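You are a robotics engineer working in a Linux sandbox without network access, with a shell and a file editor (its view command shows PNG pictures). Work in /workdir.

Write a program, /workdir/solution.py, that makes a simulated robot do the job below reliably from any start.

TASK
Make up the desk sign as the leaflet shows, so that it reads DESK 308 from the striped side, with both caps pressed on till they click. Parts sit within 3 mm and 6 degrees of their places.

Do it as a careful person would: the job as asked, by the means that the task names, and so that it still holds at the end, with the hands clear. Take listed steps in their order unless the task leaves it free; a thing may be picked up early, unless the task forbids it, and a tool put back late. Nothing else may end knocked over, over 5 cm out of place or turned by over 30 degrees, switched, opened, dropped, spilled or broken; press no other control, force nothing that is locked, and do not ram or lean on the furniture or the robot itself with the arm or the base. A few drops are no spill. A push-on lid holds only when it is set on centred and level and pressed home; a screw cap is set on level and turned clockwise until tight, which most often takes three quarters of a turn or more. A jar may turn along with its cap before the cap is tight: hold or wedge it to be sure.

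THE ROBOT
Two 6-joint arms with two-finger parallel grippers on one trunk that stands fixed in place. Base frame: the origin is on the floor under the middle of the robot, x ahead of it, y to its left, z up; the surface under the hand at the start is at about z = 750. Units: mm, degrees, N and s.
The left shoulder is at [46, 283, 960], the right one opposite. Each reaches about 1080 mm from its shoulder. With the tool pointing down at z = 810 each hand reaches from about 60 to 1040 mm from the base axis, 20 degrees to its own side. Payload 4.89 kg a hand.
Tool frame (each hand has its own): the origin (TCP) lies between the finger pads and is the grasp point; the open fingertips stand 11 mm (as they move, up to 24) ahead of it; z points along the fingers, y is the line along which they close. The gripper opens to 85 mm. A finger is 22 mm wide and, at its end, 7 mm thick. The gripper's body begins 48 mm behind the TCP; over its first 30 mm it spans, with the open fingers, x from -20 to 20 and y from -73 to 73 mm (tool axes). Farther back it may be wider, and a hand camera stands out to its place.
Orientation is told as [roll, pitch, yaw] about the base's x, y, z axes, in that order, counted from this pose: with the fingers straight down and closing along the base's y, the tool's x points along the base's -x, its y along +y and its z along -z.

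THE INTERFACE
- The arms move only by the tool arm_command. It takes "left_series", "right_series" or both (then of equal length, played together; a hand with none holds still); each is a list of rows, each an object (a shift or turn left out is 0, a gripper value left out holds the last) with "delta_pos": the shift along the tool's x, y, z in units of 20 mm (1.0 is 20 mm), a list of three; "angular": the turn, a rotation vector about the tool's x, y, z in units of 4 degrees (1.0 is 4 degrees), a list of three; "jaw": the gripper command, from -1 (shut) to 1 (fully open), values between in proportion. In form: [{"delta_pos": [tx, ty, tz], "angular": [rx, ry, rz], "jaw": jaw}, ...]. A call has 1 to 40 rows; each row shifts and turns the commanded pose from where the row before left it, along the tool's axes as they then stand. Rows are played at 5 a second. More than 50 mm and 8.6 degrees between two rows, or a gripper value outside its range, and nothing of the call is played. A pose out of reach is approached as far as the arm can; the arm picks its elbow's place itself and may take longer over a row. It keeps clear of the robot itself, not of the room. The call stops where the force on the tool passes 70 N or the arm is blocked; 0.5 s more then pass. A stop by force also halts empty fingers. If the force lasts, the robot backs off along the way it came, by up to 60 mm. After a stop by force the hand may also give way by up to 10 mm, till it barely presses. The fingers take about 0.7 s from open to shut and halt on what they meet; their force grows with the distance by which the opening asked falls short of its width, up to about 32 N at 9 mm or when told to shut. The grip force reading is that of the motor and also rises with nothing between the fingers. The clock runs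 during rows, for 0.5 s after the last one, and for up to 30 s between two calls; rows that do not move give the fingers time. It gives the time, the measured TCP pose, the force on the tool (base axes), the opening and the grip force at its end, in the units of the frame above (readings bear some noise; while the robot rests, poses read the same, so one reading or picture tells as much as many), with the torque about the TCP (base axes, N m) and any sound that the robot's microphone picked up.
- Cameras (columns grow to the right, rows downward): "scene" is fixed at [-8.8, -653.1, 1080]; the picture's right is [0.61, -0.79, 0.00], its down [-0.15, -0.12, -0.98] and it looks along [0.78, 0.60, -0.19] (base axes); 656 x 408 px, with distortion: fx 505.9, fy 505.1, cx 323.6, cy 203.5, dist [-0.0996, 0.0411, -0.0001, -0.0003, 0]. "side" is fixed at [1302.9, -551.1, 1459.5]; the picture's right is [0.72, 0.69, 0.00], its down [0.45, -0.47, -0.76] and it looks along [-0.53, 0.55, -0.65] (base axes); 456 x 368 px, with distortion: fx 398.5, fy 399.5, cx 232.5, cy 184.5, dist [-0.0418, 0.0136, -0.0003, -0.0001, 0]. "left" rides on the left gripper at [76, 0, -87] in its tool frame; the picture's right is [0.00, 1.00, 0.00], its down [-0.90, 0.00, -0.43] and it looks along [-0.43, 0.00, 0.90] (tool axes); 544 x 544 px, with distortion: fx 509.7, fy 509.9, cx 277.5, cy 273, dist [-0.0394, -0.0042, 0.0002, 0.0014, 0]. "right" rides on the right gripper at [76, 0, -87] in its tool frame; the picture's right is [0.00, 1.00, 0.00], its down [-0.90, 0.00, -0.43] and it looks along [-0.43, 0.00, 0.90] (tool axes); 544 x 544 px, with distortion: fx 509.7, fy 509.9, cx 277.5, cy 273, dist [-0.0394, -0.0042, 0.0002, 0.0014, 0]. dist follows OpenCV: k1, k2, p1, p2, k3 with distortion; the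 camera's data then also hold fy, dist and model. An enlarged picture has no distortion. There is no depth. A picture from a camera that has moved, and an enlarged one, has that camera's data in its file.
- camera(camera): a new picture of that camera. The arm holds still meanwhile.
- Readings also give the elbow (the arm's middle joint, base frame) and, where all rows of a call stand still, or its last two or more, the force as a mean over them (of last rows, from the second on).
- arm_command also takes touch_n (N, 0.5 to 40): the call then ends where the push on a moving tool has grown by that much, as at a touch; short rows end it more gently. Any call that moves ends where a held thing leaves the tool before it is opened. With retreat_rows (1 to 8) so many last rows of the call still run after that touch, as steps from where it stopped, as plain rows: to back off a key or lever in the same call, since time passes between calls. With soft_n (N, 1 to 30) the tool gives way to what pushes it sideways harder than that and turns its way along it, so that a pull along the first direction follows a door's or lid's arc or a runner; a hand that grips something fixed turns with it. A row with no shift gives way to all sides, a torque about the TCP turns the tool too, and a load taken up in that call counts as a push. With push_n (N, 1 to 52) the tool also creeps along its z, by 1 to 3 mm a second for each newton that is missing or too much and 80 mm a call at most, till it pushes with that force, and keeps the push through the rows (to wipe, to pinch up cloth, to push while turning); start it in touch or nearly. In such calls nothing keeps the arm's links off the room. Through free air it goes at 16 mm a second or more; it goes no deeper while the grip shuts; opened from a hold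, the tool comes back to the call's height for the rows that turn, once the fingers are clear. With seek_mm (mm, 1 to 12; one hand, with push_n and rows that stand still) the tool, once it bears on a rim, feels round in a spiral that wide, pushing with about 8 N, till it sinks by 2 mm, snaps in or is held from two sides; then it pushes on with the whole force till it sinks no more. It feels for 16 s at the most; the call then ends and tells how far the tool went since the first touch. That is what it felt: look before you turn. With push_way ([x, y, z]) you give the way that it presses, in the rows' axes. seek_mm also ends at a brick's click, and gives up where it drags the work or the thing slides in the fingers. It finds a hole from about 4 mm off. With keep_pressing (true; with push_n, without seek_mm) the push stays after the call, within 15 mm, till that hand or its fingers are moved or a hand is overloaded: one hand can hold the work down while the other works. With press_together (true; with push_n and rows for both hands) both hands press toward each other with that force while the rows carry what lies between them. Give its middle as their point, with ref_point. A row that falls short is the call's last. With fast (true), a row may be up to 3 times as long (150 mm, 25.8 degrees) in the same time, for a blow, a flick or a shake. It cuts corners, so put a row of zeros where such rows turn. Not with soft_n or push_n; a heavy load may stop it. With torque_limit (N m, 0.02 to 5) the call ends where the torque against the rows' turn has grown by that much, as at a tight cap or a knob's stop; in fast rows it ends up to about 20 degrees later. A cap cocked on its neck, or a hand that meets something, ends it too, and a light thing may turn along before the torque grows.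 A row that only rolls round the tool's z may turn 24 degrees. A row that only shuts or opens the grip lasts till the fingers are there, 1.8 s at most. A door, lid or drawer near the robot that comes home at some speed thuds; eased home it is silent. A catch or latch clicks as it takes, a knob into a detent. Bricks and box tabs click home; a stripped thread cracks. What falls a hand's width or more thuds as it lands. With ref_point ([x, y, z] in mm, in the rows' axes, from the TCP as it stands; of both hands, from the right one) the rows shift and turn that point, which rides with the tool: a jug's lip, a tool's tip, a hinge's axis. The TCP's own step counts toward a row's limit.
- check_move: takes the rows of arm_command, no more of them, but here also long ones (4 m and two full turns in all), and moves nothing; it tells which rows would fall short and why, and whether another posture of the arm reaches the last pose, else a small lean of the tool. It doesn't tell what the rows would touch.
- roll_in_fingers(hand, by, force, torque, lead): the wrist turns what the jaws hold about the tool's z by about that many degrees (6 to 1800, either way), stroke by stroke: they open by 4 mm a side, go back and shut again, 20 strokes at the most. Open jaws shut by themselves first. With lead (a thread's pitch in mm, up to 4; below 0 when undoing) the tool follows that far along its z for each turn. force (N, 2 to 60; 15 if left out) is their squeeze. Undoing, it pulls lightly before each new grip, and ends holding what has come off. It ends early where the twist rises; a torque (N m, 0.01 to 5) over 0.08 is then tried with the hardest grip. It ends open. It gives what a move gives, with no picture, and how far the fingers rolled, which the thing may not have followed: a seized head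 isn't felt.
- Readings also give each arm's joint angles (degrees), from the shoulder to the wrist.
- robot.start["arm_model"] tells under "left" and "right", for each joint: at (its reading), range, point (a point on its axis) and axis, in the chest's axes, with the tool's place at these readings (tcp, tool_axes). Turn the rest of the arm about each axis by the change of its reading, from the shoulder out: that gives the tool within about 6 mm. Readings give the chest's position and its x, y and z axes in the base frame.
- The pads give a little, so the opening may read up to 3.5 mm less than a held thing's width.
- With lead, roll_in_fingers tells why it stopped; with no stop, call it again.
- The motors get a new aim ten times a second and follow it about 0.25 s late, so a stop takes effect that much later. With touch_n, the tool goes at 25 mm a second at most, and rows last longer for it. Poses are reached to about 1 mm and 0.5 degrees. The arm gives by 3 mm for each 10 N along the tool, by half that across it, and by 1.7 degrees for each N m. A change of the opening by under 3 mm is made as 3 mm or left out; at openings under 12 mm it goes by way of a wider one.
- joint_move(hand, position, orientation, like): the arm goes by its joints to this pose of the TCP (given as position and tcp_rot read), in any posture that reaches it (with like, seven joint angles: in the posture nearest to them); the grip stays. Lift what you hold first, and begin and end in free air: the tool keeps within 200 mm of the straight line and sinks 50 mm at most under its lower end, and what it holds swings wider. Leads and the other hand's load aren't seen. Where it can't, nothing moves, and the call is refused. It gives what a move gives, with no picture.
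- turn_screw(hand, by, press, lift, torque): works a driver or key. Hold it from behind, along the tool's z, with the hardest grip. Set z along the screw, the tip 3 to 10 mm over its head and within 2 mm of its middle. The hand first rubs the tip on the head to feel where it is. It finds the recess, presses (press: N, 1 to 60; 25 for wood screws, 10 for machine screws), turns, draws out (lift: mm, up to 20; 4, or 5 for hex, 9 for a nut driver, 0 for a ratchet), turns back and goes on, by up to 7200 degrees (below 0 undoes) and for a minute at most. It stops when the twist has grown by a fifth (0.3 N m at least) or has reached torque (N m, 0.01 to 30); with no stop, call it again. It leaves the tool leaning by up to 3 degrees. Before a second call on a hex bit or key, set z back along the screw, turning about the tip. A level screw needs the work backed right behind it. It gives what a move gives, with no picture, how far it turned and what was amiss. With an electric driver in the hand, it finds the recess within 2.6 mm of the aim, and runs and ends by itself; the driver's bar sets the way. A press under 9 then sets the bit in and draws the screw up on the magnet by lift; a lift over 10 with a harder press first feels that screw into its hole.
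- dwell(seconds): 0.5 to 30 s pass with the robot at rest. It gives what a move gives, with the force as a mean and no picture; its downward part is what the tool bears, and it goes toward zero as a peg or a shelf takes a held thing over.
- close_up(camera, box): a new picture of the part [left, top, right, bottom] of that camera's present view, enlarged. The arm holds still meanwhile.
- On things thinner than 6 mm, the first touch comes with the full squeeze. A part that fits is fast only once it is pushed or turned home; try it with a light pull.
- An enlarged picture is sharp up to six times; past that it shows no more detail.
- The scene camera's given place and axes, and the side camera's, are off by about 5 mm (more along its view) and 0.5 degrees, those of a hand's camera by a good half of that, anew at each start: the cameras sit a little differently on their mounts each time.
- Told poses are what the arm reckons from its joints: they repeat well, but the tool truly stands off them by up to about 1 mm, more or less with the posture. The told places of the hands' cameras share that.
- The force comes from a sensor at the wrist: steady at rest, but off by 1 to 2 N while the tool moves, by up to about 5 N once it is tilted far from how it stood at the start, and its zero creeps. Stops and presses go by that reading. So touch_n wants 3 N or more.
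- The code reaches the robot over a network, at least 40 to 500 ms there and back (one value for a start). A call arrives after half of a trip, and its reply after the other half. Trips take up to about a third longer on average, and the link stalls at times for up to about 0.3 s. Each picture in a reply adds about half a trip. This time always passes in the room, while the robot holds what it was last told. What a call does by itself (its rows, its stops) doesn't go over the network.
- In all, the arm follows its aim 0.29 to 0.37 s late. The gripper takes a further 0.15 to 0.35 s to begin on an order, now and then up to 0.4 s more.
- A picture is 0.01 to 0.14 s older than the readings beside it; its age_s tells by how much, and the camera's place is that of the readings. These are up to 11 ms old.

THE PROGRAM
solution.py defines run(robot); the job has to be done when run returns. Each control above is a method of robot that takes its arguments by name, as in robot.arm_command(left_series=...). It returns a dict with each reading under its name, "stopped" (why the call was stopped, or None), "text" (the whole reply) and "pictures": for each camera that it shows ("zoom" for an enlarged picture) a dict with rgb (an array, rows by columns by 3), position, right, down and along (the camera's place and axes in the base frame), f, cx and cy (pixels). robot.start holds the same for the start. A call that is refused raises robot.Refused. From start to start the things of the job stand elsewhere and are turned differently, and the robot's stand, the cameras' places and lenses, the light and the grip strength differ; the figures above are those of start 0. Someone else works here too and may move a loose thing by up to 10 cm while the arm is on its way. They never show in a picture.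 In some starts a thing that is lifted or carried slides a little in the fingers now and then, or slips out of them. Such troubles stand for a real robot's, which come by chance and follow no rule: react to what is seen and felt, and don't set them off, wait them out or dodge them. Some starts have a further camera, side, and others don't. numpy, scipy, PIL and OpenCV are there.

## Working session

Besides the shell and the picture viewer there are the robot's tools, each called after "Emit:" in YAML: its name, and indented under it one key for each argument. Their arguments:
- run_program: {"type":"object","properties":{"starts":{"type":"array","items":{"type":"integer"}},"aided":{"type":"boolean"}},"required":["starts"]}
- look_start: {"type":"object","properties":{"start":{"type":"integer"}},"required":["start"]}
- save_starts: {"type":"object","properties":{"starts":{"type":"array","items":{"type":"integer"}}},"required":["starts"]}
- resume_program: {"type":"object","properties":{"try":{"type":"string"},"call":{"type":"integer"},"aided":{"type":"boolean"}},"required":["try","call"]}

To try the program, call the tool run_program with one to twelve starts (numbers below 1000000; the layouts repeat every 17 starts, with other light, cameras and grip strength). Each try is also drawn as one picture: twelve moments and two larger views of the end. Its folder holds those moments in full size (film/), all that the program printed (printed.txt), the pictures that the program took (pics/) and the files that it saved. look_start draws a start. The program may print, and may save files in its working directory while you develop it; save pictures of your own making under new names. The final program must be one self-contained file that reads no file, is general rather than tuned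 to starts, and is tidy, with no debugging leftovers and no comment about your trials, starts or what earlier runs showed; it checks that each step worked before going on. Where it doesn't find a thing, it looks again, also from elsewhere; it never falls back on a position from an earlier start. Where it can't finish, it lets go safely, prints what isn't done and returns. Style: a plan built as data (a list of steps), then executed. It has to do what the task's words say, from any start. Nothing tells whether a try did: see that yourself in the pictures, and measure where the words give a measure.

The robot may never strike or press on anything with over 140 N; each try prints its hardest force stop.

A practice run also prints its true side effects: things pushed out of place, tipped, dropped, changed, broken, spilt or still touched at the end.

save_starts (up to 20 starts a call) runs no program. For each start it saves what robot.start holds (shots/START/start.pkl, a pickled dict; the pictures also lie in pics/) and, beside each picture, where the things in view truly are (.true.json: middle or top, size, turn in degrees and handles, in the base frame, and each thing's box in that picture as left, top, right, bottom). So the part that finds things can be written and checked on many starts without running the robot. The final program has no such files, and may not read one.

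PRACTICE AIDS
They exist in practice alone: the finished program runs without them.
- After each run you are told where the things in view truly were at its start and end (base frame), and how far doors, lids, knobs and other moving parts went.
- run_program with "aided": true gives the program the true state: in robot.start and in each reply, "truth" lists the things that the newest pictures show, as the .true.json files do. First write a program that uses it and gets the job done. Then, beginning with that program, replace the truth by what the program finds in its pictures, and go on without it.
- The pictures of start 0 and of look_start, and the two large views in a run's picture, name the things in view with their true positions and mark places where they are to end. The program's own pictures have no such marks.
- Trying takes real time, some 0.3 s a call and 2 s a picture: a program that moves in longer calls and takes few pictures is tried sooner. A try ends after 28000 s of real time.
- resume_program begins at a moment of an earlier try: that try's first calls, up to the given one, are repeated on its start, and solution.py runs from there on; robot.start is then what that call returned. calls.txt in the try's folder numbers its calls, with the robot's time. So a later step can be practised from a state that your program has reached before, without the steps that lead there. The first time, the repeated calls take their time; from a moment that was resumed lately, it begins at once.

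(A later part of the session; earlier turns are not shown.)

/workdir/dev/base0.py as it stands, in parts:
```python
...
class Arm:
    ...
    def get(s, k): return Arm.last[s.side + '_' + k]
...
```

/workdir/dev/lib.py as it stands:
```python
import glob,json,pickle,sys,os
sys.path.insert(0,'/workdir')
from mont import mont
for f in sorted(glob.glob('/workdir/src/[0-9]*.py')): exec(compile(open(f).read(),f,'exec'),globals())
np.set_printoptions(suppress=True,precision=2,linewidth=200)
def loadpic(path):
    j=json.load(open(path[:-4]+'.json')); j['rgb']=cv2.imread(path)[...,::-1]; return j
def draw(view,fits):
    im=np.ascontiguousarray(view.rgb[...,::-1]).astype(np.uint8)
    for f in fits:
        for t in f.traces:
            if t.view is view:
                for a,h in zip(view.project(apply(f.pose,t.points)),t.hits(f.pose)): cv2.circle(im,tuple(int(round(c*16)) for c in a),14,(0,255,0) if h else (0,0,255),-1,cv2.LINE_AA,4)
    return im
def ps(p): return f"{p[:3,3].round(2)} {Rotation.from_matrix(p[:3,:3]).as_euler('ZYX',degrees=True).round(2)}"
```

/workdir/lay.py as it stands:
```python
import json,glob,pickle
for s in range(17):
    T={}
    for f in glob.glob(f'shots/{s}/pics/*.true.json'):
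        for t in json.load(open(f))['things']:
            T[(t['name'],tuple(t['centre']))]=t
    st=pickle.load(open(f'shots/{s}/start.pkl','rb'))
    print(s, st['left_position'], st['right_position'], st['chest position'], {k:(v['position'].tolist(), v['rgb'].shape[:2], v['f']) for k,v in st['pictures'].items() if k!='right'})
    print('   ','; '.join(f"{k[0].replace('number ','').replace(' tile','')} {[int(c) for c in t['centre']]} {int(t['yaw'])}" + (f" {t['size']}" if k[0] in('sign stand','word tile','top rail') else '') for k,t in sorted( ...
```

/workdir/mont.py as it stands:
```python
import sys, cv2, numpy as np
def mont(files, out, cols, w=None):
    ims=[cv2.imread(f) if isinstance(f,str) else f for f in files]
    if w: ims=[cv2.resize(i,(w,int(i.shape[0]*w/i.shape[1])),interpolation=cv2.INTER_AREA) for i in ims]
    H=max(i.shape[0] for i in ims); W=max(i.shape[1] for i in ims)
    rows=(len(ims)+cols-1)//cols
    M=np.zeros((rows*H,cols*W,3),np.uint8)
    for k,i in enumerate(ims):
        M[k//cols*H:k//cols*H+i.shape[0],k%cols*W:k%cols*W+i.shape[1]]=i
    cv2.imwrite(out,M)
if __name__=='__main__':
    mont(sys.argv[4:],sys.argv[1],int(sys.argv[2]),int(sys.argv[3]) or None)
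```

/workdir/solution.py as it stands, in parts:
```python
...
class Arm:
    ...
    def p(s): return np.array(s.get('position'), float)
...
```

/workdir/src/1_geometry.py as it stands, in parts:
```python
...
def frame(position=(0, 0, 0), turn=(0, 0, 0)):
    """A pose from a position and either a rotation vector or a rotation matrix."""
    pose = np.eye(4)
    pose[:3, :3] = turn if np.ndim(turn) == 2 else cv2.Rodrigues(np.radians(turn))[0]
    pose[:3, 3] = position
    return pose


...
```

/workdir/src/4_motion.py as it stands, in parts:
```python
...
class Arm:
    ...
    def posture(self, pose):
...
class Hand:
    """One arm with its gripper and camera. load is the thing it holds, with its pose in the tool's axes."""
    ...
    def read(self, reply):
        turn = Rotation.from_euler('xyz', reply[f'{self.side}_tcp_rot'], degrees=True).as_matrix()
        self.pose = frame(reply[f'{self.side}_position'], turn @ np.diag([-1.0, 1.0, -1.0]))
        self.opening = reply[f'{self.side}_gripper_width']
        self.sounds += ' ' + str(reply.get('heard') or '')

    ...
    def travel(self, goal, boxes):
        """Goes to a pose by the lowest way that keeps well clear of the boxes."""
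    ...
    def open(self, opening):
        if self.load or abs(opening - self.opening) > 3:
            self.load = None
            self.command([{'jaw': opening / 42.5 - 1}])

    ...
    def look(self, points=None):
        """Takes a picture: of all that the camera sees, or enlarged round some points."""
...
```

```bash
cd /workdir && python3 lay.py | cut -c1-900; cat dev/t1.py; cat solution.py; cat shots/0/pics/000_scene.true.json | head -c 3000; ls shots/0/pics; for r in runs/*; do echo $r $(ls $r/pics 2>/dev/null | grep -c png); done
```

```text
0 [637.3, 224.3, 994.7] [612.5, -239.8, 1082.1] [-0.1, -0.1, 960.2] {'scene': ([-8.8, -653.1, 1080.0], (408, 656), 505.9), 'left': ([561.4, 225.1, 1081.9], (544, 544), 509.7), 'side': ([1302.9, -551.1, 1459.5], (368, 456), 398.5)}
    eight [865, 256, 784] -106; five [850, 203, 784] -106; three [929, -361, 784] -101; zero [834, 150, 784] -106; post cap [820, -116, 758] -11; post cap [847, 0, 758] -76; sign stand [661, 10, 795] -131 [256.0, 72.0, 90.0]; slotted block [850, 203, 759] -106; top rail [705, -308, 757] 66 [236.0, 16.0, 14.0]; word [944, -288, 784] -101 [84.0, 5.0, 56.0]
1 [552.7, 91.1, 1093.6] [483.0, -410.6, 1031.0] [0.1, -0.1, 959.9] {'scene': ([495.7, 248.7, 1833.6], (408, 656), 390.3), 'left': ([476.8, 91.5, 1180.9], (544, 544), 509.7), 'side': ([497.9, -698.5, 1705.6], (368, 456), 416.1)}
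    eight [678, 212, 784] -116; five [654, 163, 784] -116; three [873, -484, 784] -104; zero [630, 113, 784] -116; post cap [777, -195, 758] 0; post cap [843, -198, 758] 122; sign stand [527, -291, 795] -68 [256.0, 72.0, 90.0]; slotted block [654, 163, 759] -116; top rail [795, 7, 757] -120 [236.0, 16.0, 14.0]; word [891, -411, 784] -104 [84.0, 5.0, 56.0]
2 [598.0, 127.3, 1054.4] [633.0, -385.4, 1089.2] [-0.0, -0.1, 960.0] {'scene': ([455.5, -31.9, 1794.3], (408, 656), 505.9), 'left': ([522.3, 127.7, 1141.4], (544, 544), 509.7), 'side': ([260.9, 1297.8, 1840.2], (368, 456), 480.4)}
    eight [849, 287, 784] -105; five [835, 234, 784] -105; six [890, -244, 784] -75; three [929, -389, 784] -75; zero [820, 181, 784] -105; post cap [783, -315, 758] 81; post cap [1097, -205, 758] -174; sign stand [780, -68, 795] 46 [256.0, 72.0, 90.0]; slotted block [835, 234, 759] -105; slotted block [910, -317, 759] -75; top rail [944, -42, 757] -92 [236.0, 16.0, 14.0]; word [910, -317, 784] -75 [84.0, 5.0, 56.0]
3 [624.5, 145.1, 1003.9] [488.8, -275.5, 1095.8] [0.0, -0.0, 960.0] {'scene': ([503.4, 108.8, 1839.7], (408, 656), 505.9), 'left': ([548.4, 145.6, 1091.1], (544, 544), 509.7), 'side': ([363.5, -700.2, 1557.2], (368, 456), 382.0)}
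    desk sign leaflet [1038, 192, 883] -89; eight [771, 245, 784] -58; five [801, 198, 784] -58; six [712, -319, 784] -92; three [705, -469, 784] -92; zero [830, 152, 784] -58; post cap [547, -195, 758] -132; post cap [887, -282, 758] -146; sign stand [844, -119, 795] -71 [256.0, 72.0, 90.0]; slotted block [709, -394, 759] -92; slotted block [801, 198, 759] -58; top rail [646, -25, 757] -122 [236.0, 16.0, 14.0]; word [709, -394, 784] -92 [84.0, 5.0, 56.0]
4 [537.9, 158.8, 1044.0] [673.4, -326.4, 1065.2] [-0.0, 0.1, 960.0] {'scene': ([439.0, 14.0, 1810.1], (408, 656), 505.9), 'left': ([461.6, 159.2, 1131.2], (544, 544), 509.7), 'side': ([640.9, 796.6, 1460.8], (368, 456), 409.9)}
    eight [869, 330, 784] -77; five [881, 276, 784] -77; six [954, -210, 784] -107; three [910, -353, 784] -107; zero [893, 223, 784] -77; post cap [728, -132, 758] 118; post cap [800, -341, 758] -28; sign stand [891, 24, 795] 110 [256.0, 72.0, 90.0]; slotted block [932, -282, 759] -107; top rail [688, 16, 757] -111 [236.0, 16.0, 14.0]; word [932, -282, 784] -107 [84.0, 5.0, 56.0]
5 [598.9, 184.3, 997.6] [698.2, -402.9, 1059.3] [0.0, 0.2, 960.0] {'scene': ([248.8, -350.6, 1672.1], (408, 656), 505.9), 'left': ([522.6, 184.8, 1084.7], (544, 544), 509.7), 'side': ([565.2, 751.0, 1606.5], (368, 456), 424.4)}
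    eight [766, 300, 784] -122; five [737, 253, 784] -122; six [833, -191, 784] -74; three [875, -335, 784] -74; zero [708, 206, 784] -122; post cap [776, -295, 758] 74; post cap [942, -179, 758] 71; sign stand [846, 34, 795] -1 [256.0, 72.0, 90.0]; slotted block [737, 253, 759] -122; slotted block [854, -263, 759] -74; top rail [769, -57, 757] 2 [236.0, 16.0, 14.0]; word [854, -263, 784] -74 [84.0, 5.0, 56.0]
6 [529.0, 183.7, 1093.2] [474.0, -299.0, 1100.6] [0.0, -0.0, 960.1] {'scene': ([487.7, 115.2, 1832.3], (408, 656), 449.8), 'left': ([453.0, 184.3, 1180.3], (544, 544), 509.7), 'side': ([586.2, -539.5, 1661.9], (368, 456), 356.2)}
    eight [904, 254, 784] -103; three [825, -345, 784] -75; zero [880, 147, 784] -103; post cap [662, -170, 758] -131; post cap [687, -337, 758] 82; sign stand [651, 33, 795] 120 [256.0, 72.0, 90.0]; top rail [810, 302, 757] -96 [236.0, 16.0, 14.0]; word [806, -273, 784] -75 [84.0, 5.0, 56.0]
7 [522.6, 203.3, 1044.7] [634.2, -438.9, 1049.0] [-0.0, 0.1, 960.0] {'scene': ([420.4, 32.5, 1851.6], (408, 656), 505.9), 'left': ([446.5, 203.9, 1131.8], (544, 544), 509.7), 'side': ([546.6, 685.6, 1598.2], (368, 456), 426.6)}
    eight [851, 354, 784] -122; five [822, 307, 784] -122; six [841, -223, 784] -68; three [896, -363, 784] -68; zero [793, 260, 784] -122; post cap [704, 61, 758] -28; post cap [713, -285, 758] -15; sign stand [885, -78, 795] -168 [256.0, 72.0, 90.0]; slotted block [822, 307, 759] -122; slotted block [869, -293, 759] -68; top rail [582, -18, 757] 102 [236.0, 16.0, 14.0]; word [869, -293, 784] -68 [84.0, 5.0, 56.0]
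8 [643.5, 144.5, 1038.4] [567.6, -259.7, 1027.1] [-0.1, -0.1, 960.2] {'scene': ([311.0, -773.5, 1877.0], (408, 656), 505.9), 'left': ([567.4, 145.1, 1125.6], (544, 544), 509.7), 'side': ([937.9, -642.2, 1625.3], (368, 456), 365.7)}
    eight [863, 332, 784] -73; five [878, 280, 784] -73; six [906, -196, 784] -93; three [898, -346, 784] -93; zero [894, 227, 784] -73; post cap [789, -410, 758] -170; post cap [839, -350, 758] 0; sign stand [816, -11, 795] -140 [256.0, 72.0, 90.0]; slotted block [878, 280, 759] -73; slotted block [902, -271, 759] -93; top rail [768, 332, 757] 76 [236.0, 16.0, 14.0]; word [902, -271, 784] -93 [84.0, 5.0, 56.0]
9 [535.9, 164.8, 1002.6] [576.7, -261.0, 1028.8] [-0.1, 0.0, 960.0] {'scene': ([445.2, 129.2, 1846.3], (408, 656), 505.9), 'left': ([459.6, 165.6, 1089.8], (544, 544), 509.7), 'side': ([672.5, 814.1, 1574.1], (368, 456), 381.3)}
    eight [829, 360, 784] -103; five [816, 306, 784] -103; six [862, -177, 784] -99; three [839, -325, 784] -99; zero [804, 253, 784] -103; post cap [678, -267, 758] 7; post cap [960, -222, 758] -144; sign stand [850, -61, 795] -171 [256.0, 72.0, 90.0]; slotted block [816, 306, 759] -103; slotted block [851, -251, 759] -99; top rail [646, 69, 757] 7 [236.0, 16.0, 14.0]; word [851, -251, 784] -99 [84.0, 5.0, 56.0]
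10 [658.7, 263.7, 1017.1] [677.4, -326.4, 1006.6] [-0.0, 0.0, 959.9] {'scene': ([618.4, -168.0, 1849.3], (408, 656), 408.2), 'left': ([582.9, 264.1, 1104.5], (544, 544), 509.7), 'side': ([1194.3, -386.1, 1653.7], (368, 456), 357.0)}
    eight [958, 379, 784] -113; five [936, 328, 784] -113; six [892, -196, 784] -51; three [986, -313, 784] -51; zero [915, 278, 784] -113; post cap [726, -145, 758] -53; post cap [827, -105, 758] 162; sign stand [709, 87, 795] 95 [256.0, 72.0, 90.0]; slotted block [936, 328, 759] -113; slotted block [939, -255, 759] -51; top rail [795, 278, 757] -86 [236.0, 16.0, 14.0]; word [939, -255, 784] -51 [84.0, 5.0, 56.0]
11 [632.0, 172.1, 1008.0] [512.4, -301.2, 1042.8] [0.1, 0.2, 959.9] {'scene': ([491.5, -175.6, 1846.8], (408, 656), 441.5), 'left': ([556.5, 172.7, 1095.4], (544, 544), 509.7), 'side': ([736.8, -816.7, 1412.4], (368, 456), 367.0)}
    eight [859, 264, 784] -103; five [847, 211, 784] -103; six [821, -206, 784] -57; three [903, -332, 784] -57; zero [835, 157, 784] -103; post cap [750, -340, 758] 137; post cap [792, -424, 758] 97; sign stand [696, 112, 795] -106 [256.0, 72.0, 90.0]; slotted block [847, 211, 759] -103; top rail [654, -179, 757] 136 [236.0, 16.0, 14.0]; word [862, -269, 784] -57 [84.0, 5.0, 56.0]
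12 [531.9, 176.6, 1087.1] [508.3, -235.6, 1100.8] [-0.1, 0.0, 960.0] {'scene': ([431.1, 69.6, 1791.6], (408, 656), 505.9), 'left': ([455.8, 177.2, 1174.4], (544, 544), 509.7), 'side': ([682.3, -634.5, 1538.4], (368, 456), 374.0)}
    eight [858, 410, 784] -114; three [803, -294, 784] -109; zero [814, 309, 784] -114; post cap [729, -146, 758] -52; post cap [1019, -133, 758] 84; sign stand [837, 37, 795] -179 [256.0, 72.0, 90.0]; top rail [667, 88, 757] 92 [236.0, 16.0, 14.0]; word [827, -223, 784] -109 [84.0, 5.0, 56.0]
13 [650.3, 163.6, 1015.9] [571.9, -380.9, 1081.2] [0.0, 0.1, 960.1] {'scene': ([497.8, -52.9, 1860.9], (408, 656), 477.3), 'left': ([574.2, 164.2, 1103.0], (544, 544), 509.7), 'side': ([533.2, 727.3, 1499.6], (368, 456), 447.5)}
    eight [839, 249, 784] -92; five [837, 194, 784] -92; six [879, -292, 784] -94; three [869, -441, 784] -94; zero [835, 139, 784] -92; post cap [774, 28, 758] -90; post cap [783, -117, 758] 51; sign stand [890, -44, 795] 92 [256.0, 72.0, 90.0]; slotted block [837, 194, 759] -92; slotted block [874, -366, 759] -94; top rail [683, -3, 757] -93 [236.0, 16.0, 14.0]; word [874, -366, 784] -94 [84.0, 5.0, 56.0]
14 [655.7, 291.7, 1051.9] [645.6, -278.8, 998.7] [-0.2, -0.1, 960.0] {'scene': ([612.1, -56.0, 1831.9], (408, 656), 497.1), 'left': ([579.2, 292.1, 1138.9], (544, 544), 509.7), 'side': ([1041.7, 684.4, 1468.7], (368, 456), 344.2)}
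    eight [866, 316, 784] -121; five [838, 269, 784] -121; six [914, -218, 784] -94; three [902, -367, 784] -94; zero [809, 222, 784] -121; post cap [780, -132, 758] -90; post cap [936, -154, 758] 97; sign stand [852, 33, 795] 53 [256.0, 72.0, 90.0]; slotted block [838, 269, 759] -121; slotted block [908, -292, 759] -94; top rail [638, 47, 757] 61 [236.0, 16.0, 14.0]; word [908, -292, 784] -94 [84.0, 5.0, 56.0]
15 [554.5, 83.3, 1093.8] [542.1, -403.6, 994.1] [-0.1, 0.1, 960.1] {'scene': ([454.8, -218.0, 1829.9], (408, 656), 491.6), 'left': ([478.5, 83.9, 1181.0], (544, 544), 509.7), 'side': ([1182.7, -505.0, 1595.8], (368, 456), 365.6)}
    eight [809, 109, 784] -52; five [843, 65, 784] -52; six [663, -270, 784] -93; three [655, -420, 784] -93; zero [876, 21, 784] -52; post cap [767, -341, 758] -131; post cap [792, -52, 758] 134; sign stand [869, -198, 795] -173 [256.0, 72.0, 90.0]; slotted block [659, -345, 759] -93; slotted block [843, 65, 759] -52; top rail [632, -21, 757] 67 [236.0, 16.0, 14.0]; word [659, -345, 784] -93 [84.0, 5.0, 56.0]
16 [685.0, 218.2, 1012.5] [514.6, -306.9, 1022.0] [-0.1, -0.1, 960.0] {'scene': ([423.9, -129.1, 1848.7], (408, 656), 437.4), 'left': ([608.8, 218.8, 1099.8], (544, 544), 509.7), 'side': ([382.4, -861.6, 1860.4], (368, 456), 480.4)}
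    eight [825, 258, 784] -61; five [852, 210, 784] -61; six [750, -248, 784] -55; three [836, -371, 784] -55; zero [878, 162, 784] -61; post cap [864, -81, 758] 179; post cap [913, -224, 758] 89; sign stand [676, 7, 795] 64 [256.0, 72.0, 90.0]; slotted block [793, -310, 759] -55; slotted block [852, 210, 759] -61; top rail [955, 196, 757] 98 [236.0, 16.0, 14.0]; word [793, -310, 784] -55 [84.0, 5.0, 56.0]
from lib import *
import time
M=np.eye(4)
def V(i,run='003',M=M):
    p=loadpic(f'/workdir/runs/{run}_start0/pics/{i:03d}_zoom.png'); v=View(p,M,[]); v.blockers=placed(gripper_boxes(85),v.told@inverse(CAMERA)); return v
vs=[V(i) for i in (3,16,18,23,25)]; t=time.time()
fs=[fit(STAND,frame((664,6,750),-129*Z),[v],(12,12,8,0,0,3)) for v in vs]
for f in fs: print(ps(f.pose),f.support,f.weakest)
P=calibrate(fs,M); print(ps(P),M[:3,3],turn_of(M),time.time()-t); ims=[]
for v in vs:
    f=fit(STAND,nudged(P,np.array([2,-2,0,0,0,.5])),[v],(3,3,0,0,0,1)); print(ps(f.pose),f.support,f.weakest)
ims.append(draw(v,[f]))
for s in ([30,0,0],[0,20,0],[10,9,0]):
    f=fit(STAND,P@frame(s),[v],(3,3,0,0,0,1)); print('wrong',f.support,f.weakest)
for shape,pose,ii in ((CAP,frame((822,-113,757.75)),(34,16)),(RAIL,frame((707,-305,757),65*Z),(28,40)),(WORD_TILE,frame((946,-285,784),-100*Z),(36,)),(DIGIT_TILE,frame((929,-361,784),-100*Z),(36,))):
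    for i in ii:
        v=V(i); f=fit(shape,pose,[v],(5,5,0,0,0,0 if shape is CAP else 3),placed(list(BLOCK_SLOTS)[0].boxes,frame((944.5,-287.6,750),-101.5*Z))); print(ps(f.pose),f.support,f.weakest)
        if i==ii[0] and shape is not DIGIT_TILE: ims.append(draw(v,[f]))
mont(ims,'/workdir/pics/m1.png',4,400)
# glyphs
fs=sorted(glob.glob('/workdir/runs/013_start0/pics/*zoom.png'))[8:]; G={}
for f,lab,(c,y,o) in zip(fs,['6','DESK','3','8','5','0'],[((944.5,-287.6,784),-101.5,o) for o in (-75,0,75)]+[((849.7,203,784),-106,o) for o in (-55,0,55)]):
    v=V(int(f[-12:-9]),'013',M if y>-103 else np.eye(4)); B=frame(c,y*Z); sh=shape_of(lab)
    r=fit(sh,B@frame((o,0,0)),[v],(6,6,.3 if y>-103 else 3,0,0,1),placed(list(BLOCK_SLOTS)[0].boxes,shifted(B,-34*Z))); print(lab,ps(r.pose),r.support)
    zz,xx=np.meshgrid(np.arange(28,-28,-.25)-.125,np.arange(-sh.half[0],sh.half[0],.25)+.125,indexing='ij')
    G[lab]=v.sample(v.project(apply(r.pose,np.stack([xx,xx*0-2.5,zz],-1))))
    m=G[lab][8:172,8:-8,1]>85; ys,xs=np.nonzero(m); print('  z',28-(ys.min()+8)/4,28-(ys.max()+9)/4,'x',(xs.min()+8)/4-sh.half[0],(xs.max()+9)/4-sh.half[0])
pickle.dump(G,open('/workdir/dev/glyphs.pkl','wb'))
im=np.hstack(list(G.values()))[...,::-1].astype(np.uint8); a=cv2.imread('/workdir/pics/m1.png'); cv2.imwrite('/workdir/pics/m1.png',np.vstack([a,np.pad(im,((0,0),(0,1600-im.shape[1]),(0,0)))]))
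import numpy as np, cv2, pickle, time
from scipy.spatial.transform import Rotation as Rot
R0 = np.diag([-1., 1., -1.])
def rpy(r, p, y):
    return Rot.from_euler('xyz', [r, p, y], degrees=True).as_matrix() @ R0
class Arm:
    last = None
    def __init__(s, robot, side):
        s.robot, s.side = robot, side
        if Arm.last is None: Arm.last = robot.start
    def get(s, k): return Arm.last[s.side + '_' + k]
    @property
    def p(s): return np.array(s.get('position'), float)
    @property
    def R(s): return rpy(*s.get('tcp_rot'))
    def rows(s, p, R, step=40., turn=8., p0=None, Ra=None):
        p0 = s.p if p0 is None else p0; Ra = s.R if Ra is None else Ra
        rv = Rot.from_matrix(Ra.T @ R).as_rotvec(degrees=True)
        n = max(1, int(np.ceil(max(np.linalg.norm(p - p0) / step, np.linalg.norm(rv) / turn))))
        out = []
        for i in range(n):
            Ri = Ra @ Rot.from_rotvec(rv * i / n, degrees=True).as_matrix()
            out.append({'delta_pos': (Ri.T @ (p - p0) / n / 20).tolist(), 'angular': (rv / n / 4).tolist()})
        return out
    def play(s, rows, **kw):
        t=time.time()
        r = s.robot.arm_command(**{s.side + '_series': rows}, **kw)
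        Arm.last = {**Arm.last, **r}
        print(s.side, 'clock', r['clock'], s.p, s.get('tcp_rot'), 'F', s.get('wrist_force'), 'T', s.get('wrist_torque'), 'w', s.get('gripper_width'), s.get('grip_force'), r['stopped'], list(r.get('pictures', {})), round(time.time()-t,1))
        return r
    def go(s, p, yaw=0, pitch=0, roll=0, step=40, R=None, **kw):
        R = rpy(roll, pitch, yaw) if R is None else R
        print('->', np.round(p,2), yaw, pitch)
        return s.play(s.rows(np.array(p, float), R, step), **kw)
    def jaw(s, w):
        return s.play([{'jaw': w / 42.5 - 1}])
    def zoom(s, box=(0, 0, 544, 544)):
        return s.robot.close_up(camera=s.side, box=list(box))['pictures']['zoom']
    def cam(s):
        return s.robot.camera(camera=s.side)['pictures'][s.side]
    def view(s, target, dist, yaw, tilt):
        """camera looks at target from dist, tilt degrees off vertical"""
        R = rpy(0, 25.5 - tilt, yaw)
        along = R @ np.array([-0.4307, 0, 0.9025])
        c = np.array(target) - along * dist
        return s.go(c - R @ np.array([76, 0, -87.]), R=R)
import sys
def run(robot):
    sys.stdout=open('log.txt','w',buffering=1)
    L, A = Arm(robot,'left'), Arm(robot,'right')
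    out=[]
    A.go([600,-250,1000]); 
    L.go([600,224,1100]); L.view([600,-250,1060],420,-90,90); L.play([{}]*2)
    for yaw,w in ((0,85),(0,16),(90,85),(90,60),(90,36),(90,16),(90,0),(-90,30)):
        A.go([600,-250,1000],yaw/2); A.go([600,-250,1000],yaw); A.jaw(w); A.play([{}]*2)
        out.append((L.zoom((127,123,427,423)),A.p,A.R,w))
    pickle.dump(out,open('hand.pkl','wb'))
    L.go([600,300,1100]); A.go([600,-250,1000]); A.jaw(85)
    for H,c,y,offs in ((A,[944.5,-287.6,784],-101.5,(-75,0,75)),(L,[849.7,203,784],-106,(-55,0,55))):
        for o in offs:
            H.view(np.array(c)+o*np.array([np.cos(np.radians(y)),np.sin(np.radians(y)),0]),260,y+90,62); H.play([{}]*2); H.zoom((177,173,377,373))
{"time_s": 0.0, "things": [{"name": "sign stand", "centre": [661.0, 10.0, 795.0], "size": [256.0, 72.0, 90.0], "yaw": -131.0, "tilt": 0, "foot_top_z": [750.0, 840.0], "box": [244, 214, 293, 295]}, {"name": "word tile", "centre": [944.0, -288.0, 784.0], "size": [84.0, 5.0, 56.0], "yaw": -101.0, "tilt": 0, "foot_top_z": [756.0, 812.0], "box": [452, 232, 490, 262]}, {"name": "number three tile", "centre": [929.0, -361.0, 784.0], "size": [36.0, 5.0, 56.0], "yaw": -101.0, "tilt": 0, "foot_top_z": [756.0, 812.0], "box": [494, 242, 513, 269]}, {"name": "number zero tile", "centre": [834.0, 150.0, 784.0], "size": [36.0, 5.0, 56.0], "yaw": -106.0, "tilt": 0, "foot_top_z": [756.0, 812.0], "box": [270, 214, 280, 234]}, {"name": "number eight tile", "centre": [865.0, 256.0, 784.0], "size": [36.0, 5.0, 56.0], "yaw": -106.0, "tilt": 0, "foot_top_z": [756.0, 812.0], "box": [249, 205, 257, 225]}, {"name": "top rail", "centre": [705.0, -308.0, 757.0], "size": [236.0, 16.0, 14.0], "yaw": 66.0, "tilt": 0, "foot_top_z": [750.0, 764.0], "box": [378, 274, 480, 334]}, {"name": "post cap",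 "centre": [847.0, 0.0, 758.0], "size": [16.0, 16.0, 16.0], "yaw": -76.0, "tilt": 0, "foot_top_z": [750.0, 765.0], "box": [324, 243, 331, 252]}, {"name": "post cap", "centre": [820.0, -116.0, 758.0], "size": [16.0, 16.0, 16.0], "yaw": -11.0, "tilt": 0, "foot_top_z": [750.0, 765.0], "box": [361, 256, 369, 265]}, {"name": "number five tile", "centre": [850.0, 203.0, 784.0], "size": [36.0, 5.0, 56.0], "yaw": -106.0, "tilt": 0, "foot_top_z": [756.0, 812.0], "box": [259, 210, 268, 230]}, {"name": "slotted block", "centre": [850.0, 203.0, 759.0], "size": [170.0, 48.0, 18.0], "yaw": -106.0, "tilt": 0, "foot_top_z": [750.0, 768.0], "box": [239, 222, 290, 245]}]}000_left.json
000_left.png
000_left.true.json
000_right.json
000_right.png
000_right.true.json
000_scene.json
000_scene.png
000_scene.true.json
000_side.json
000_side.png
000_side.true.json
runs/002_start0 13
runs/003_start0 27
runs/004_start0 4
runs/005_start0 4
runs/006_start0 4
runs/007_start0 21
runs/008_start0 10
runs/009_start0 10
runs/010_start0 0
runs/011_start0 0
runs/012_start17 5
runs/013_start0 18
```

View /workdir/start0/pics/000_scene.png

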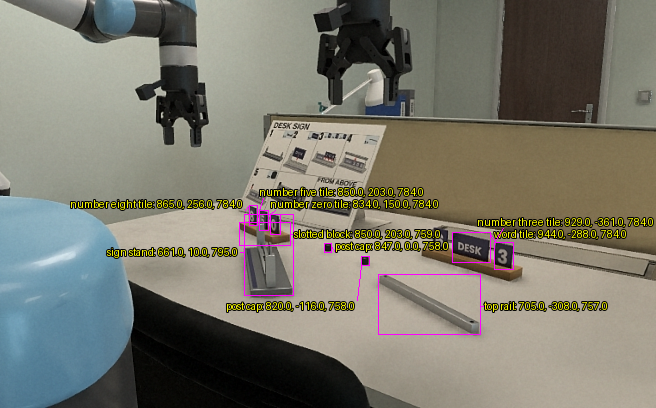

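View /workdir/start0/pics/000_side.png

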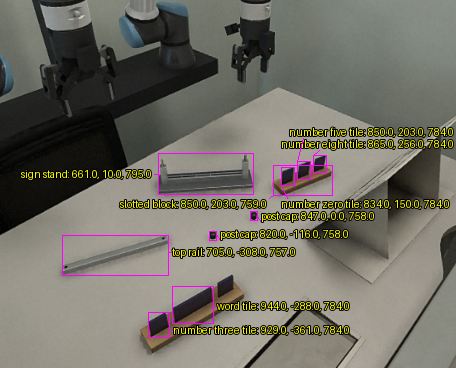

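```bash
cd /workdir && cat > build.sh <<'EOF'
#!/bin/bash
# build.sh [extra dev files...]  -> solution.py
cd /workdir
python3 - "$@" <<'PY'
import glob,sys
parts=[open(f).read().rstrip('\n') for f in sorted(glob.glob('src/[0-9]*.py'))+sys.argv[1:]]
open('solution.py','w').write('\n\n\n'.join(parts)+'\n')
PY
python3 -m py_compile solution.py && wc -l solution.py; rm -rf __pycache__
EOF
chmod +x build.sh
cat > dev/t2.py <<'EOF'
from lib import *
class R: pass
for s in (0,3,9):
    r=R(); r.start=pickle.load(open(f'/workdir/shots/{s}/start.pkl','rb'))
    if s==0: print(r.start['arm_model']['left'], r.start.keys())
    for side in ('left','right'):
        h=Hand(r,side); p=h.arm.posture(h.pose)
        print(side,h.arm.__dict__,p.slack,p.twist,p.links[-1],r.start[side+'_elbow'],r.start[side+'_joint angles'])
EOF
cd dev && python3 t2.py
```

```text
{'at': [6.01, 17.07, 0.0, 92.24, 109.33, 90.0, 6.0], 'range': [[-170.0, 170.0], [-95.0, 112.0], [0.0, 0.0], [2.0, 164.0], [-66.0, 273.0], [-170.0, 170.0], [-175.0, 175.0]], 'point': [[60.0, 420.0, 0.0], [45.6, 282.8, 0.0], [45.6, 282.8, 0.0], [183.3, 400.0, 406.3], [551.2, 361.2, 276.7], [537.9, 234.9, 276.7], [637.4, 224.5, 176.7]], 'axis': [[0.0, 0.0, -1.0], [0.1047, 0.9945, 0.0], [0.0, 0.0, 0.0], [0.1047, 0.9945, 0.0], [-0.1047, -0.9945, 0.0], [0.9945, -0.1047, 0.0004], [-0.0004, 0.0001, 1.0]], 'slides': [False, False, False, False, False, False, False], 'tcp': [637.5, 224.5, 34.7], 'tool_axes': [[-1.0, 0.0001, -0.0004], [0.0001, 1.0, -0.0001], [0.0004, -0.0001, -1.0]]} dict_keys(['stopped', 'text', 'clock', 'left_position', 'left_tcp_rot', 'left_wrist_force', 'left_wrist_torque', 'left_gripper_width', 'left_grip_force', 'left_joint angles', 'left_elbow', 'right_position', 'right_tcp_rot', 'right_wrist_force', 'right_wrist_torque',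 'right_gripper_width', 'right_grip_force', 'right_joint angles', 'right_elbow', 'chest position', 'chest axes', 'pictures', 'arm_model'])
left {'base': array([ 59.9, 419.9, 960.2]), 'offset': np.float64(-133.97097), 'upper': np.float64(424.9974932519436), 'fore': np.float64(391.9847005276663), 'knuckle': np.float64(99.99838999999993), 'tool': np.float64(242.04088)} 250.20828331093048 -6.019536265650303 [ 184.04  406.81 1366.45] [182.9, 400.2, 1366.0] [6.0, 17.1, 0.0, 92.2, 109.3, 90.0, 6.0]
right {'base': array([  59.9, -420.1,  960.2]), 'offset': np.float64(134.01691), 'upper': np.float64(424.96738386387307), 'fore': np.float64(392.0436306213434), 'knuckle': np.float64(99.97076000000004), 'tool': np.float64(242.02077)} 226.0305266387561 4.740278985015663 [ 136.96 -413.71 1378.07] [136.1, -407.1, 1377.9] [4.7, 10.5, 0.0, 87.4, 97.9, 90.0, 4.7]
left {'base': array([ 60., 420., 960.]), 'offset': np.float64(-134.05586), 'upper': np.float64(424.95058105634894), 'fore': np.float64(391.9606315377487), 'knuckle': np.float64(100.01585000000006), 'tool': np.float64(241.98766000000003)} 229.29330049292696 -13.637224946384526 [ 194.98  387.25 1361.61] [193.1, 379.9, 1361.8] [13.6, 19.1, 0.0, 88.1, 107.1, 90.0, 13.7]
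right {'base': array([  60., -420.,  960.]), 'offset': np.float64(133.99393), 'upper': np.float64(424.9960315621102), 'fore': np.float64(392.0034948259738), 'knuckle': np.float64(100.04829000000004), 'tool': np.float64(241.97930999999997)} 313.96792215105233 1.398199371066494 [   2.56 -421.4  1381.09] [2.1, -413.9, 1381.1] [1.4, -7.8, 0.0, 104.1, 96.3, 90.0, 1.4]
left {'base': array([ 59.9, 420. , 960. ]), 'offset': np.float64(-134.00767), 'upper': np.float64(425.004447717594), 'fore': np.float64(392.00483358169623), 'knuckle': np.float64(99.95338000000002), 'tool': np.float64(242.05072)} 307.54894217386584 -13.697083627105531 [ 113.66  406.8  1381.38] [112.0, 400.0, 1380.9] [13.8, 7.5, 0.0, 103.0, 110.5, 90.0, 13.7]
right {'base': array([  59.9, -420. ,  960. ]), 'offset': np.float64(133.79474), 'upper': np.float64(425.03531909190656), 'fore': np.float64(391.9699730132153), 'knuckle': np.float64(99.98592), 'tool': np.float64(242.04425)} 291.2354108060787 2.8209783598246725 [ 108.08 -417.63 1382.29] [108.0, -411.1, 1382.0] [2.8, 6.5, 0.0, 100.0, 106.5, 90.1, 2.7]
```

```bash
cd /workdir && cat > dev/p_survey.py <<'EOF'
import pickle, sys, time
def run(robot):
    sys.stdout=open('log.txt','w',buffering=1)
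    hands={s:Hand(robot,s) for s in ('left','right')}
    out=[]; truth={}
    cu=robot.close_up
    def close_up(**k):
        r=cu(**k)
        t=r.get('truth'); 
        close_up.last=r
        return r
    class P:
        start=robot.start
        def __getattr__(s,n): return close_up if n=='close_up' else getattr(robot,n)
    for h in hands.values(): h.robot=P()
    hands['right'].travel(hands['right'].rest,[])
    for side,sg in (('left',1),('right',-1)):
        h=hands[side]
        for x,y,z in ((770,130,1100),(770,410,1100),(520,410,1180),(520,130,1180)):
            t=time.time()
            h.travel(frame((x,sg*y,z),180*Y),[])
            v=h.look()
            pic=dict(close_up.last['pictures']['zoom'])
            out.append(dict(side=side,pic=pic,pose=h.pose,opening=h.opening,truth=close_up.last.get('truth')))
            print(side,x,y,z,h.pose[:3,3],time.time()-t)
        h.travel(h.rest,[])
    pickle.dump(dict(views=out,truth=robot.start.get('truth')),open('survey.pkl','wb'))
EOF
./build.sh dev/p_survey.py
```

```text
707 solution.py
```

Emit:
run_program:
  starts: [1,2,3,4,5,6,7,8,9]
  aided: true

```text
start 1: the program ran to its end; ended at 29 s after 19 calls; force stops 0; side effects: none; picture: runs/014_start1/film.png
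truly, at the start (base frame, mm): sign stand middle [527.0, -291.0, 795.0], turned -68.0 degrees; word tile middle [891.0, -411.0, 784.0], turned -104.0 degrees; number three tile middle [873.0, -484.0, 784.0], turned -104.0 degrees; number zero tile middle [630.0, 113.0, 784.0], turned -116.0 degrees; number eight tile middle [678.0, 212.0, 784.0], turned -116.0 degrees; top rail middle [795.0, 7.0, 757.0], turned -120.0 degrees; post cap middle [777.0, -195.0, 758.0], turned 0.0 degrees; post cap middle [843.0, -198.0, 758.0], turned 122.0 degrees; number five tile middle [654.0, 163.0, 784.0], turned -116.0 degrees; slotted block middle [654.0, 163.0, 759.0], turned -116.0 degrees
truly, at the end (base frame, mm): sign stand middle [527.0, -291.0, 795.0], turned -68.0 degrees; word tile middle [891.0, -411.0, 784.0], turned -104.0 degrees; number three tile middle [873.0, -484.0, 784.0], turned -104.0 degrees; number zero tile middle [630.0, 113.0, 784.0], turned -116.0 degrees; number eight tile middle [678.0, 212.0, 784.0], turned -116.0 degrees; top rail middle [795.0, 7.0, 757.0], turned -120.0 degrees; post cap middle [777.0, -195.0, 758.0], turned 0.0 degrees; post cap middle [843.0, -198.0, 758.0], turned 122.0 degrees

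start 2: the program ran to its end; ended at 36 s after 19 calls; force stops 0; side effects: none; picture: runs/014_start2/film.png
truly, at the start (base frame, mm): sign stand middle [780.0, -68.0, 795.0], turned 46.0 degrees; word tile middle [910.0, -317.0, 784.0], turned -75.0 degrees; number three tile middle [929.0, -389.0, 784.0], turned -75.0 degrees; number zero tile middle [820.0, 181.0, 784.0], turned -105.0 degrees; number eight tile middle [849.0, 287.0, 784.0], turned -105.0 degrees; top rail middle [944.0, -42.0, 757.0], turned -92.0 degrees; post cap middle [783.0, -315.0, 758.0], turned 81.0 degrees; post cap middle [1097.0, -205.0, 758.0], turned -174.0 degrees; number five tile middle [835.0, 234.0, 784.0], turned -105.0 degrees; slotted block middle [835.0, 234.0, 759.0], turned -105.0 degrees; number six tile middle [890.0, -244.0, 784.0], turned -75.0 degrees; slotted block middle [910.0, -317.0, 759.0], turned -75.0 degrees
truly, at the end (base frame, mm): sign stand middle [780.0, -68.0, 795.0], turned 46.0 degrees; word tile middle [910.0, -317.0, 784.0], turned -75.0 degrees; number three tile middle [929.0, -389.0, 784.0], turned -75.0 degrees; number zero tile middle [820.0, 181.0, 784.0], turned -105.0 degrees; number eight tile middle [849.0, 287.0, 784.0], turned -105.0 degrees; top rail middle [944.0, -42.0, 757.0], turned -92.0 degrees; post cap middle [783.0, -315.0, 758.0], turned 81.0 degrees; post cap middle [1097.0, -205.0, 758.0], turned -174.0 degrees

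start 3: the program ran to its end; ended at 34 s after 19 calls; force stops 0; side effects: none; picture: runs/014_start3/film.png
truly, at the start (base frame, mm): sign stand middle [844.0, -119.0, 795.0], turned -71.0 degrees; word tile middle [709.0, -394.0, 784.0], turned -92.0 degrees; number three tile middle [705.0, -469.0, 784.0], turned -92.0 degrees; number zero tile middle [830.0, 152.0, 784.0], turned -58.0 degrees; number eight tile middle [771.0, 245.0, 784.0], turned -58.0 degrees; top rail middle [646.0, -25.0, 757.0], turned -122.0 degrees; post cap middle [887.0, -282.0, 758.0], turned -146.0 degrees; post cap middle [547.0, -195.0, 758.0], turned -132.0 degrees; number five tile middle [801.0, 198.0, 784.0], turned -58.0 degrees; slotted block middle [801.0, 198.0, 759.0], turned -58.0 degrees; number six tile middle [712.0, -319.0, 784.0], turned -92.0 degrees; slotted block middle [709.0, -394.0, 759.0], turned -92.0 degrees; desk sign leaflet middle [1038.0, 192.0, 883.0], turned -89.0 degrees
truly, at the end (base frame, mm): sign stand middle [844.0, -119.0, 795.0], turned -71.0 degrees; word tile middle [709.0, -394.0, 784.0], turned -92.0 degrees; number three tile middle [705.0, -469.0, 784.0], turned -92.0 degrees; number zero tile middle [830.0, 152.0, 784.0], turned -58.0 degrees; number eight tile middle [771.0, 245.0, 784.0], turned -58.0 degrees; top rail middle [646.0, -25.0, 757.0], turned -122.0 degrees; post cap middle [887.0, -282.0, 758.0], turned -146.0 degrees; post cap middle [547.0, -195.0, 758.0], turned -132.0 degrees; number six tile middle [712.0, -319.0, 784.0], turned -92.0 degrees; slotted block middle [709.0, -394.0, 759.0], turned -92.0 degrees

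start 4: the program ran to its end; ended at 35 s after 19 calls; force stops 0; side effects: none; picture: runs/014_start4/film.png
truly, at the start (base frame, mm): sign stand middle [891.0, 24.0, 795.0], turned 110.0 degrees; word tile middle [932.0, -282.0, 784.0], turned -107.0 degrees; number three tile middle [910.0, -353.0, 784.0], turned -107.0 degrees; number zero tile middle [893.0, 223.0, 784.0], turned -77.0 degrees; number eight tile middle [869.0, 330.0, 784.0], turned -77.0 degrees; top rail middle [688.0, 16.0, 757.0], turned -111.0 degrees; post cap middle [800.0, -341.0, 758.0], turned -28.0 degrees; post cap middle [728.0, -132.0, 758.0], turned 118.0 degrees; slotted block middle [932.0, -282.0, 759.0], turned -107.0 degrees; number six tile middle [954.0, -210.0, 784.0], turned -107.0 degrees; number five tile middle [881.0, 276.0, 784.0], turned -77.0 degrees
truly, at the end (base frame, mm): sign stand middle [891.0, 24.0, 795.0], turned 110.0 degrees; word tile middle [932.0, -282.0, 784.0], turned -107.0 degrees; number three tile middle [910.0, -353.0, 784.0], turned -107.0 degrees; number zero tile middle [893.0, 223.0, 784.0], turned -77.0 degrees; number eight tile middle [869.0, 330.0, 784.0], turned -77.0 degrees; top rail middle [688.0, 16.0, 757.0], turned -111.0 degrees; post cap middle [800.0, -341.0, 758.0], turned -28.0 degrees; post cap middle [728.0, -132.0, 758.0], turned 118.0 degrees

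start 5: the program ran to its end; ended at 29 s after 19 calls; force stops 0; side effects: none; picture: runs/014_start5/film.png
truly, at the start (base frame, mm): sign stand middle [846.0, 34.0, 795.0], turned -1.0 degrees; word tile middle [854.0, -263.0, 784.0], turned -74.0 degrees; number three tile middle [875.0, -335.0, 784.0], turned -74.0 degrees; number zero tile middle [708.0, 206.0, 784.0], turned -122.0 degrees; number eight tile middle [766.0, 300.0, 784.0], turned -122.0 degrees; top rail middle [769.0, -57.0, 757.0], turned 2.0 degrees; post cap middle [942.0, -179.0, 758.0], turned 71.0 degrees; post cap middle [776.0, -295.0, 758.0], turned 74.0 degrees; number five tile middle [737.0, 253.0, 784.0], turned -122.0 degrees; slotted block middle [737.0, 253.0, 759.0], turned -122.0 degrees; slotted block middle [854.0, -263.0, 759.0], turned -74.0 degrees; number six tile middle [833.0, -191.0, 784.0], turned -74.0 degrees
truly, at the end (base frame, mm): sign stand middle [846.0, 34.0, 795.0], turned -1.0 degrees; word tile middle [854.0, -263.0, 784.0], turned -74.0 degrees; number three tile middle [875.0, -335.0, 784.0], turned -74.0 degrees; number zero tile middle [708.0, 206.0, 784.0], turned -122.0 degrees; number eight tile middle [766.0, 300.0, 784.0], turned -122.0 degrees; top rail middle [769.0, -57.0, 757.0], turned 2.0 degrees; post cap middle [942.0, -179.0, 758.0], turned 71.0 degrees; post cap middle [776.0, -295.0, 758.0], turned 74.0 degrees

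start 6: the program ran to its end; ended at 30 s after 19 calls; force stops 0; side effects: none; picture: runs/014_start6/film.png
truly, at the start (base frame, mm): sign stand middle [651.0, 33.0, 795.0], turned 120.0 degrees; word tile middle [806.0, -273.0, 784.0], turned -75.0 degrees; number three tile middle [825.0, -345.0, 784.0], turned -75.0 degrees; number zero tile middle [880.0, 147.0, 784.0], turned -103.0 degrees; number eight tile middle [904.0, 254.0, 784.0], turned -103.0 degrees; top rail middle [810.0, 302.0, 757.0], turned -96.0 degrees; post cap middle [687.0, -337.0, 758.0], turned 82.0 degrees; post cap middle [662.0, -170.0, 758.0], turned -131.0 degrees
truly, at the end (base frame, mm): sign stand middle [651.0, 33.0, 795.0], turned 120.0 degrees; word tile middle [806.0, -273.0, 784.0], turned -75.0 degrees; number three tile middle [825.0, -345.0, 784.0], turned -75.0 degrees; number zero tile middle [880.0, 147.0, 784.0], turned -103.0 degrees; number eight tile middle [904.0, 254.0, 784.0], turned -103.0 degrees; top rail middle [810.0, 302.0, 757.0], turned -96.0 degrees; post cap middle [687.0, -337.0, 758.0], turned 82.0 degrees; post cap middle [662.0, -170.0, 758.0], turned -131.0 degrees

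start 7: the program ran to its end; ended at 32 s after 19 calls; force stops 0; side effects: none; picture: runs/014_start7/film.png
truly, at the start (base frame, mm): sign stand middle [885.0, -78.0, 795.0], turned -168.0 degrees; word tile middle [869.0, -293.0, 784.0], turned -68.0 degrees; number three tile middle [896.0, -363.0, 784.0], turned -68.0 degrees; number zero tile middle [793.0, 260.0, 784.0], turned -122.0 degrees; number eight tile middle [851.0, 354.0, 784.0], turned -122.0 degrees; top rail middle [582.0, -18.0, 757.0], turned 102.0 degrees; post cap middle [713.0, -285.0, 758.0], turned -15.0 degrees; post cap middle [704.0, 61.0, 758.0], turned -28.0 degrees; number six tile middle [841.0, -223.0, 784.0], turned -68.0 degrees; slotted block middle [869.0, -293.0, 759.0], turned -68.0 degrees; number five tile middle [822.0, 307.0, 784.0], turned -122.0 degrees; slotted block middle [822.0, 307.0, 759.0], turned -122.0 degrees
truly, at the end (base frame, mm): sign stand middle [885.0, -78.0, 795.0], turned -168.0 degrees; word tile middle [869.0, -293.0, 784.0], turned -68.0 degrees; number three tile middle [896.0, -363.0, 784.0], turned -68.0 degrees; number zero tile middle [793.0, 260.0, 784.0], turned -122.0 degrees; number eight tile middle [851.0, 354.0, 784.0], turned -122.0 degrees; top rail middle [582.0, -18.0, 757.0], turned 102.0 degrees; post cap middle [713.0, -285.0, 758.0], turned -15.0 degrees; post cap middle [704.0, 61.0, 758.0], turned -28.0 degrees

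start 8: the program ran to its end; ended at 39 s after 19 calls; force stops 0; side effects: none; picture: runs/014_start8/film.png
truly, at the start (base frame, mm): sign stand middle [816.0, -11.0, 795.0], turned -140.0 degrees; word tile middle [902.0, -271.0, 784.0], turned -93.0 degrees; number three tile middle [898.0, -346.0, 784.0], turned -93.0 degrees; number zero tile middle [894.0, 227.0, 784.0], turned -73.0 degrees; number eight tile middle [863.0, 332.0, 784.0], turned -73.0 degrees; top rail middle [768.0, 332.0, 757.0], turned 76.0 degrees; post cap middle [789.0, -410.0, 758.0], turned -170.0 degrees; post cap middle [839.0, -350.0, 758.0], turned 0.0 degrees; number five tile middle [878.0, 280.0, 784.0], turned -73.0 degrees; slotted block middle [878.0, 280.0, 759.0], turned -73.0 degrees; number six tile middle [906.0, -196.0, 784.0], turned -93.0 degrees; slotted block middle [902.0, -271.0, 759.0], turned -93.0 degrees
truly, at the end (base frame, mm): sign stand middle [816.0, -11.0, 795.0], turned -140.0 degrees; word tile middle [902.0, -271.0, 784.0], turned -93.0 degrees; number three tile middle [898.0, -346.0, 784.0], turned -93.0 degrees; number zero tile middle [894.0, 227.0, 784.0], turned -73.0 degrees; number eight tile middle [863.0, 332.0, 784.0], turned -73.0 degrees; top rail middle [768.0, 332.0, 757.0], turned 76.0 degrees; post cap middle [789.0, -410.0, 758.0], turned -170.0 degrees; post cap middle [839.0, -350.0, 758.0], turned 0.0 degrees

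start 9: the program ran to its end; ended at 32 s after 19 calls; force stops 0; side effects: none; picture: runs/014_start9/film.png
truly, at the start (base frame, mm): sign stand middle [850.0, -61.0, 795.0], turned -171.0 degrees; word tile middle [851.0, -251.0, 784.0], turned -99.0 degrees; number three tile middle [839.0, -325.0, 784.0], turned -99.0 degrees; number zero tile middle [804.0, 253.0, 784.0], turned -103.0 degrees; number eight tile middle [829.0, 360.0, 784.0], turned -103.0 degrees; top rail middle [646.0, 69.0, 757.0], turned 7.0 degrees; post cap middle [960.0, -222.0, 758.0], turned -144.0 degrees; post cap middle [678.0, -267.0, 758.0], turned 7.0 degrees; number five tile middle [816.0, 306.0, 784.0], turned -103.0 degrees; slotted block middle [851.0, -251.0, 759.0], turned -99.0 degrees; number six tile middle [862.0, -177.0, 784.0], turned -99.0 degrees; slotted block middle [816.0, 306.0, 759.0], turned -103.0 degrees
truly, at the end (base frame, mm): sign stand middle [850.0, -61.0, 795.0], turned -171.0 degrees; word tile middle [851.0, -251.0, 784.0], turned -99.0 degrees; number three tile middle [839.0, -325.0, 784.0], turned -99.0 degrees; number zero tile middle [804.0, 253.0, 784.0], turned -103.0 degrees; number eight tile middle [829.0, 360.0, 784.0], turned -103.0 degrees; top rail middle [646.0, 69.0, 757.0], turned 7.0 degrees; post cap middle [960.0, -222.0, 758.0], turned -144.0 degrees; post cap middle [678.0, -267.0, 758.0], turned 7.0 degrees
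```

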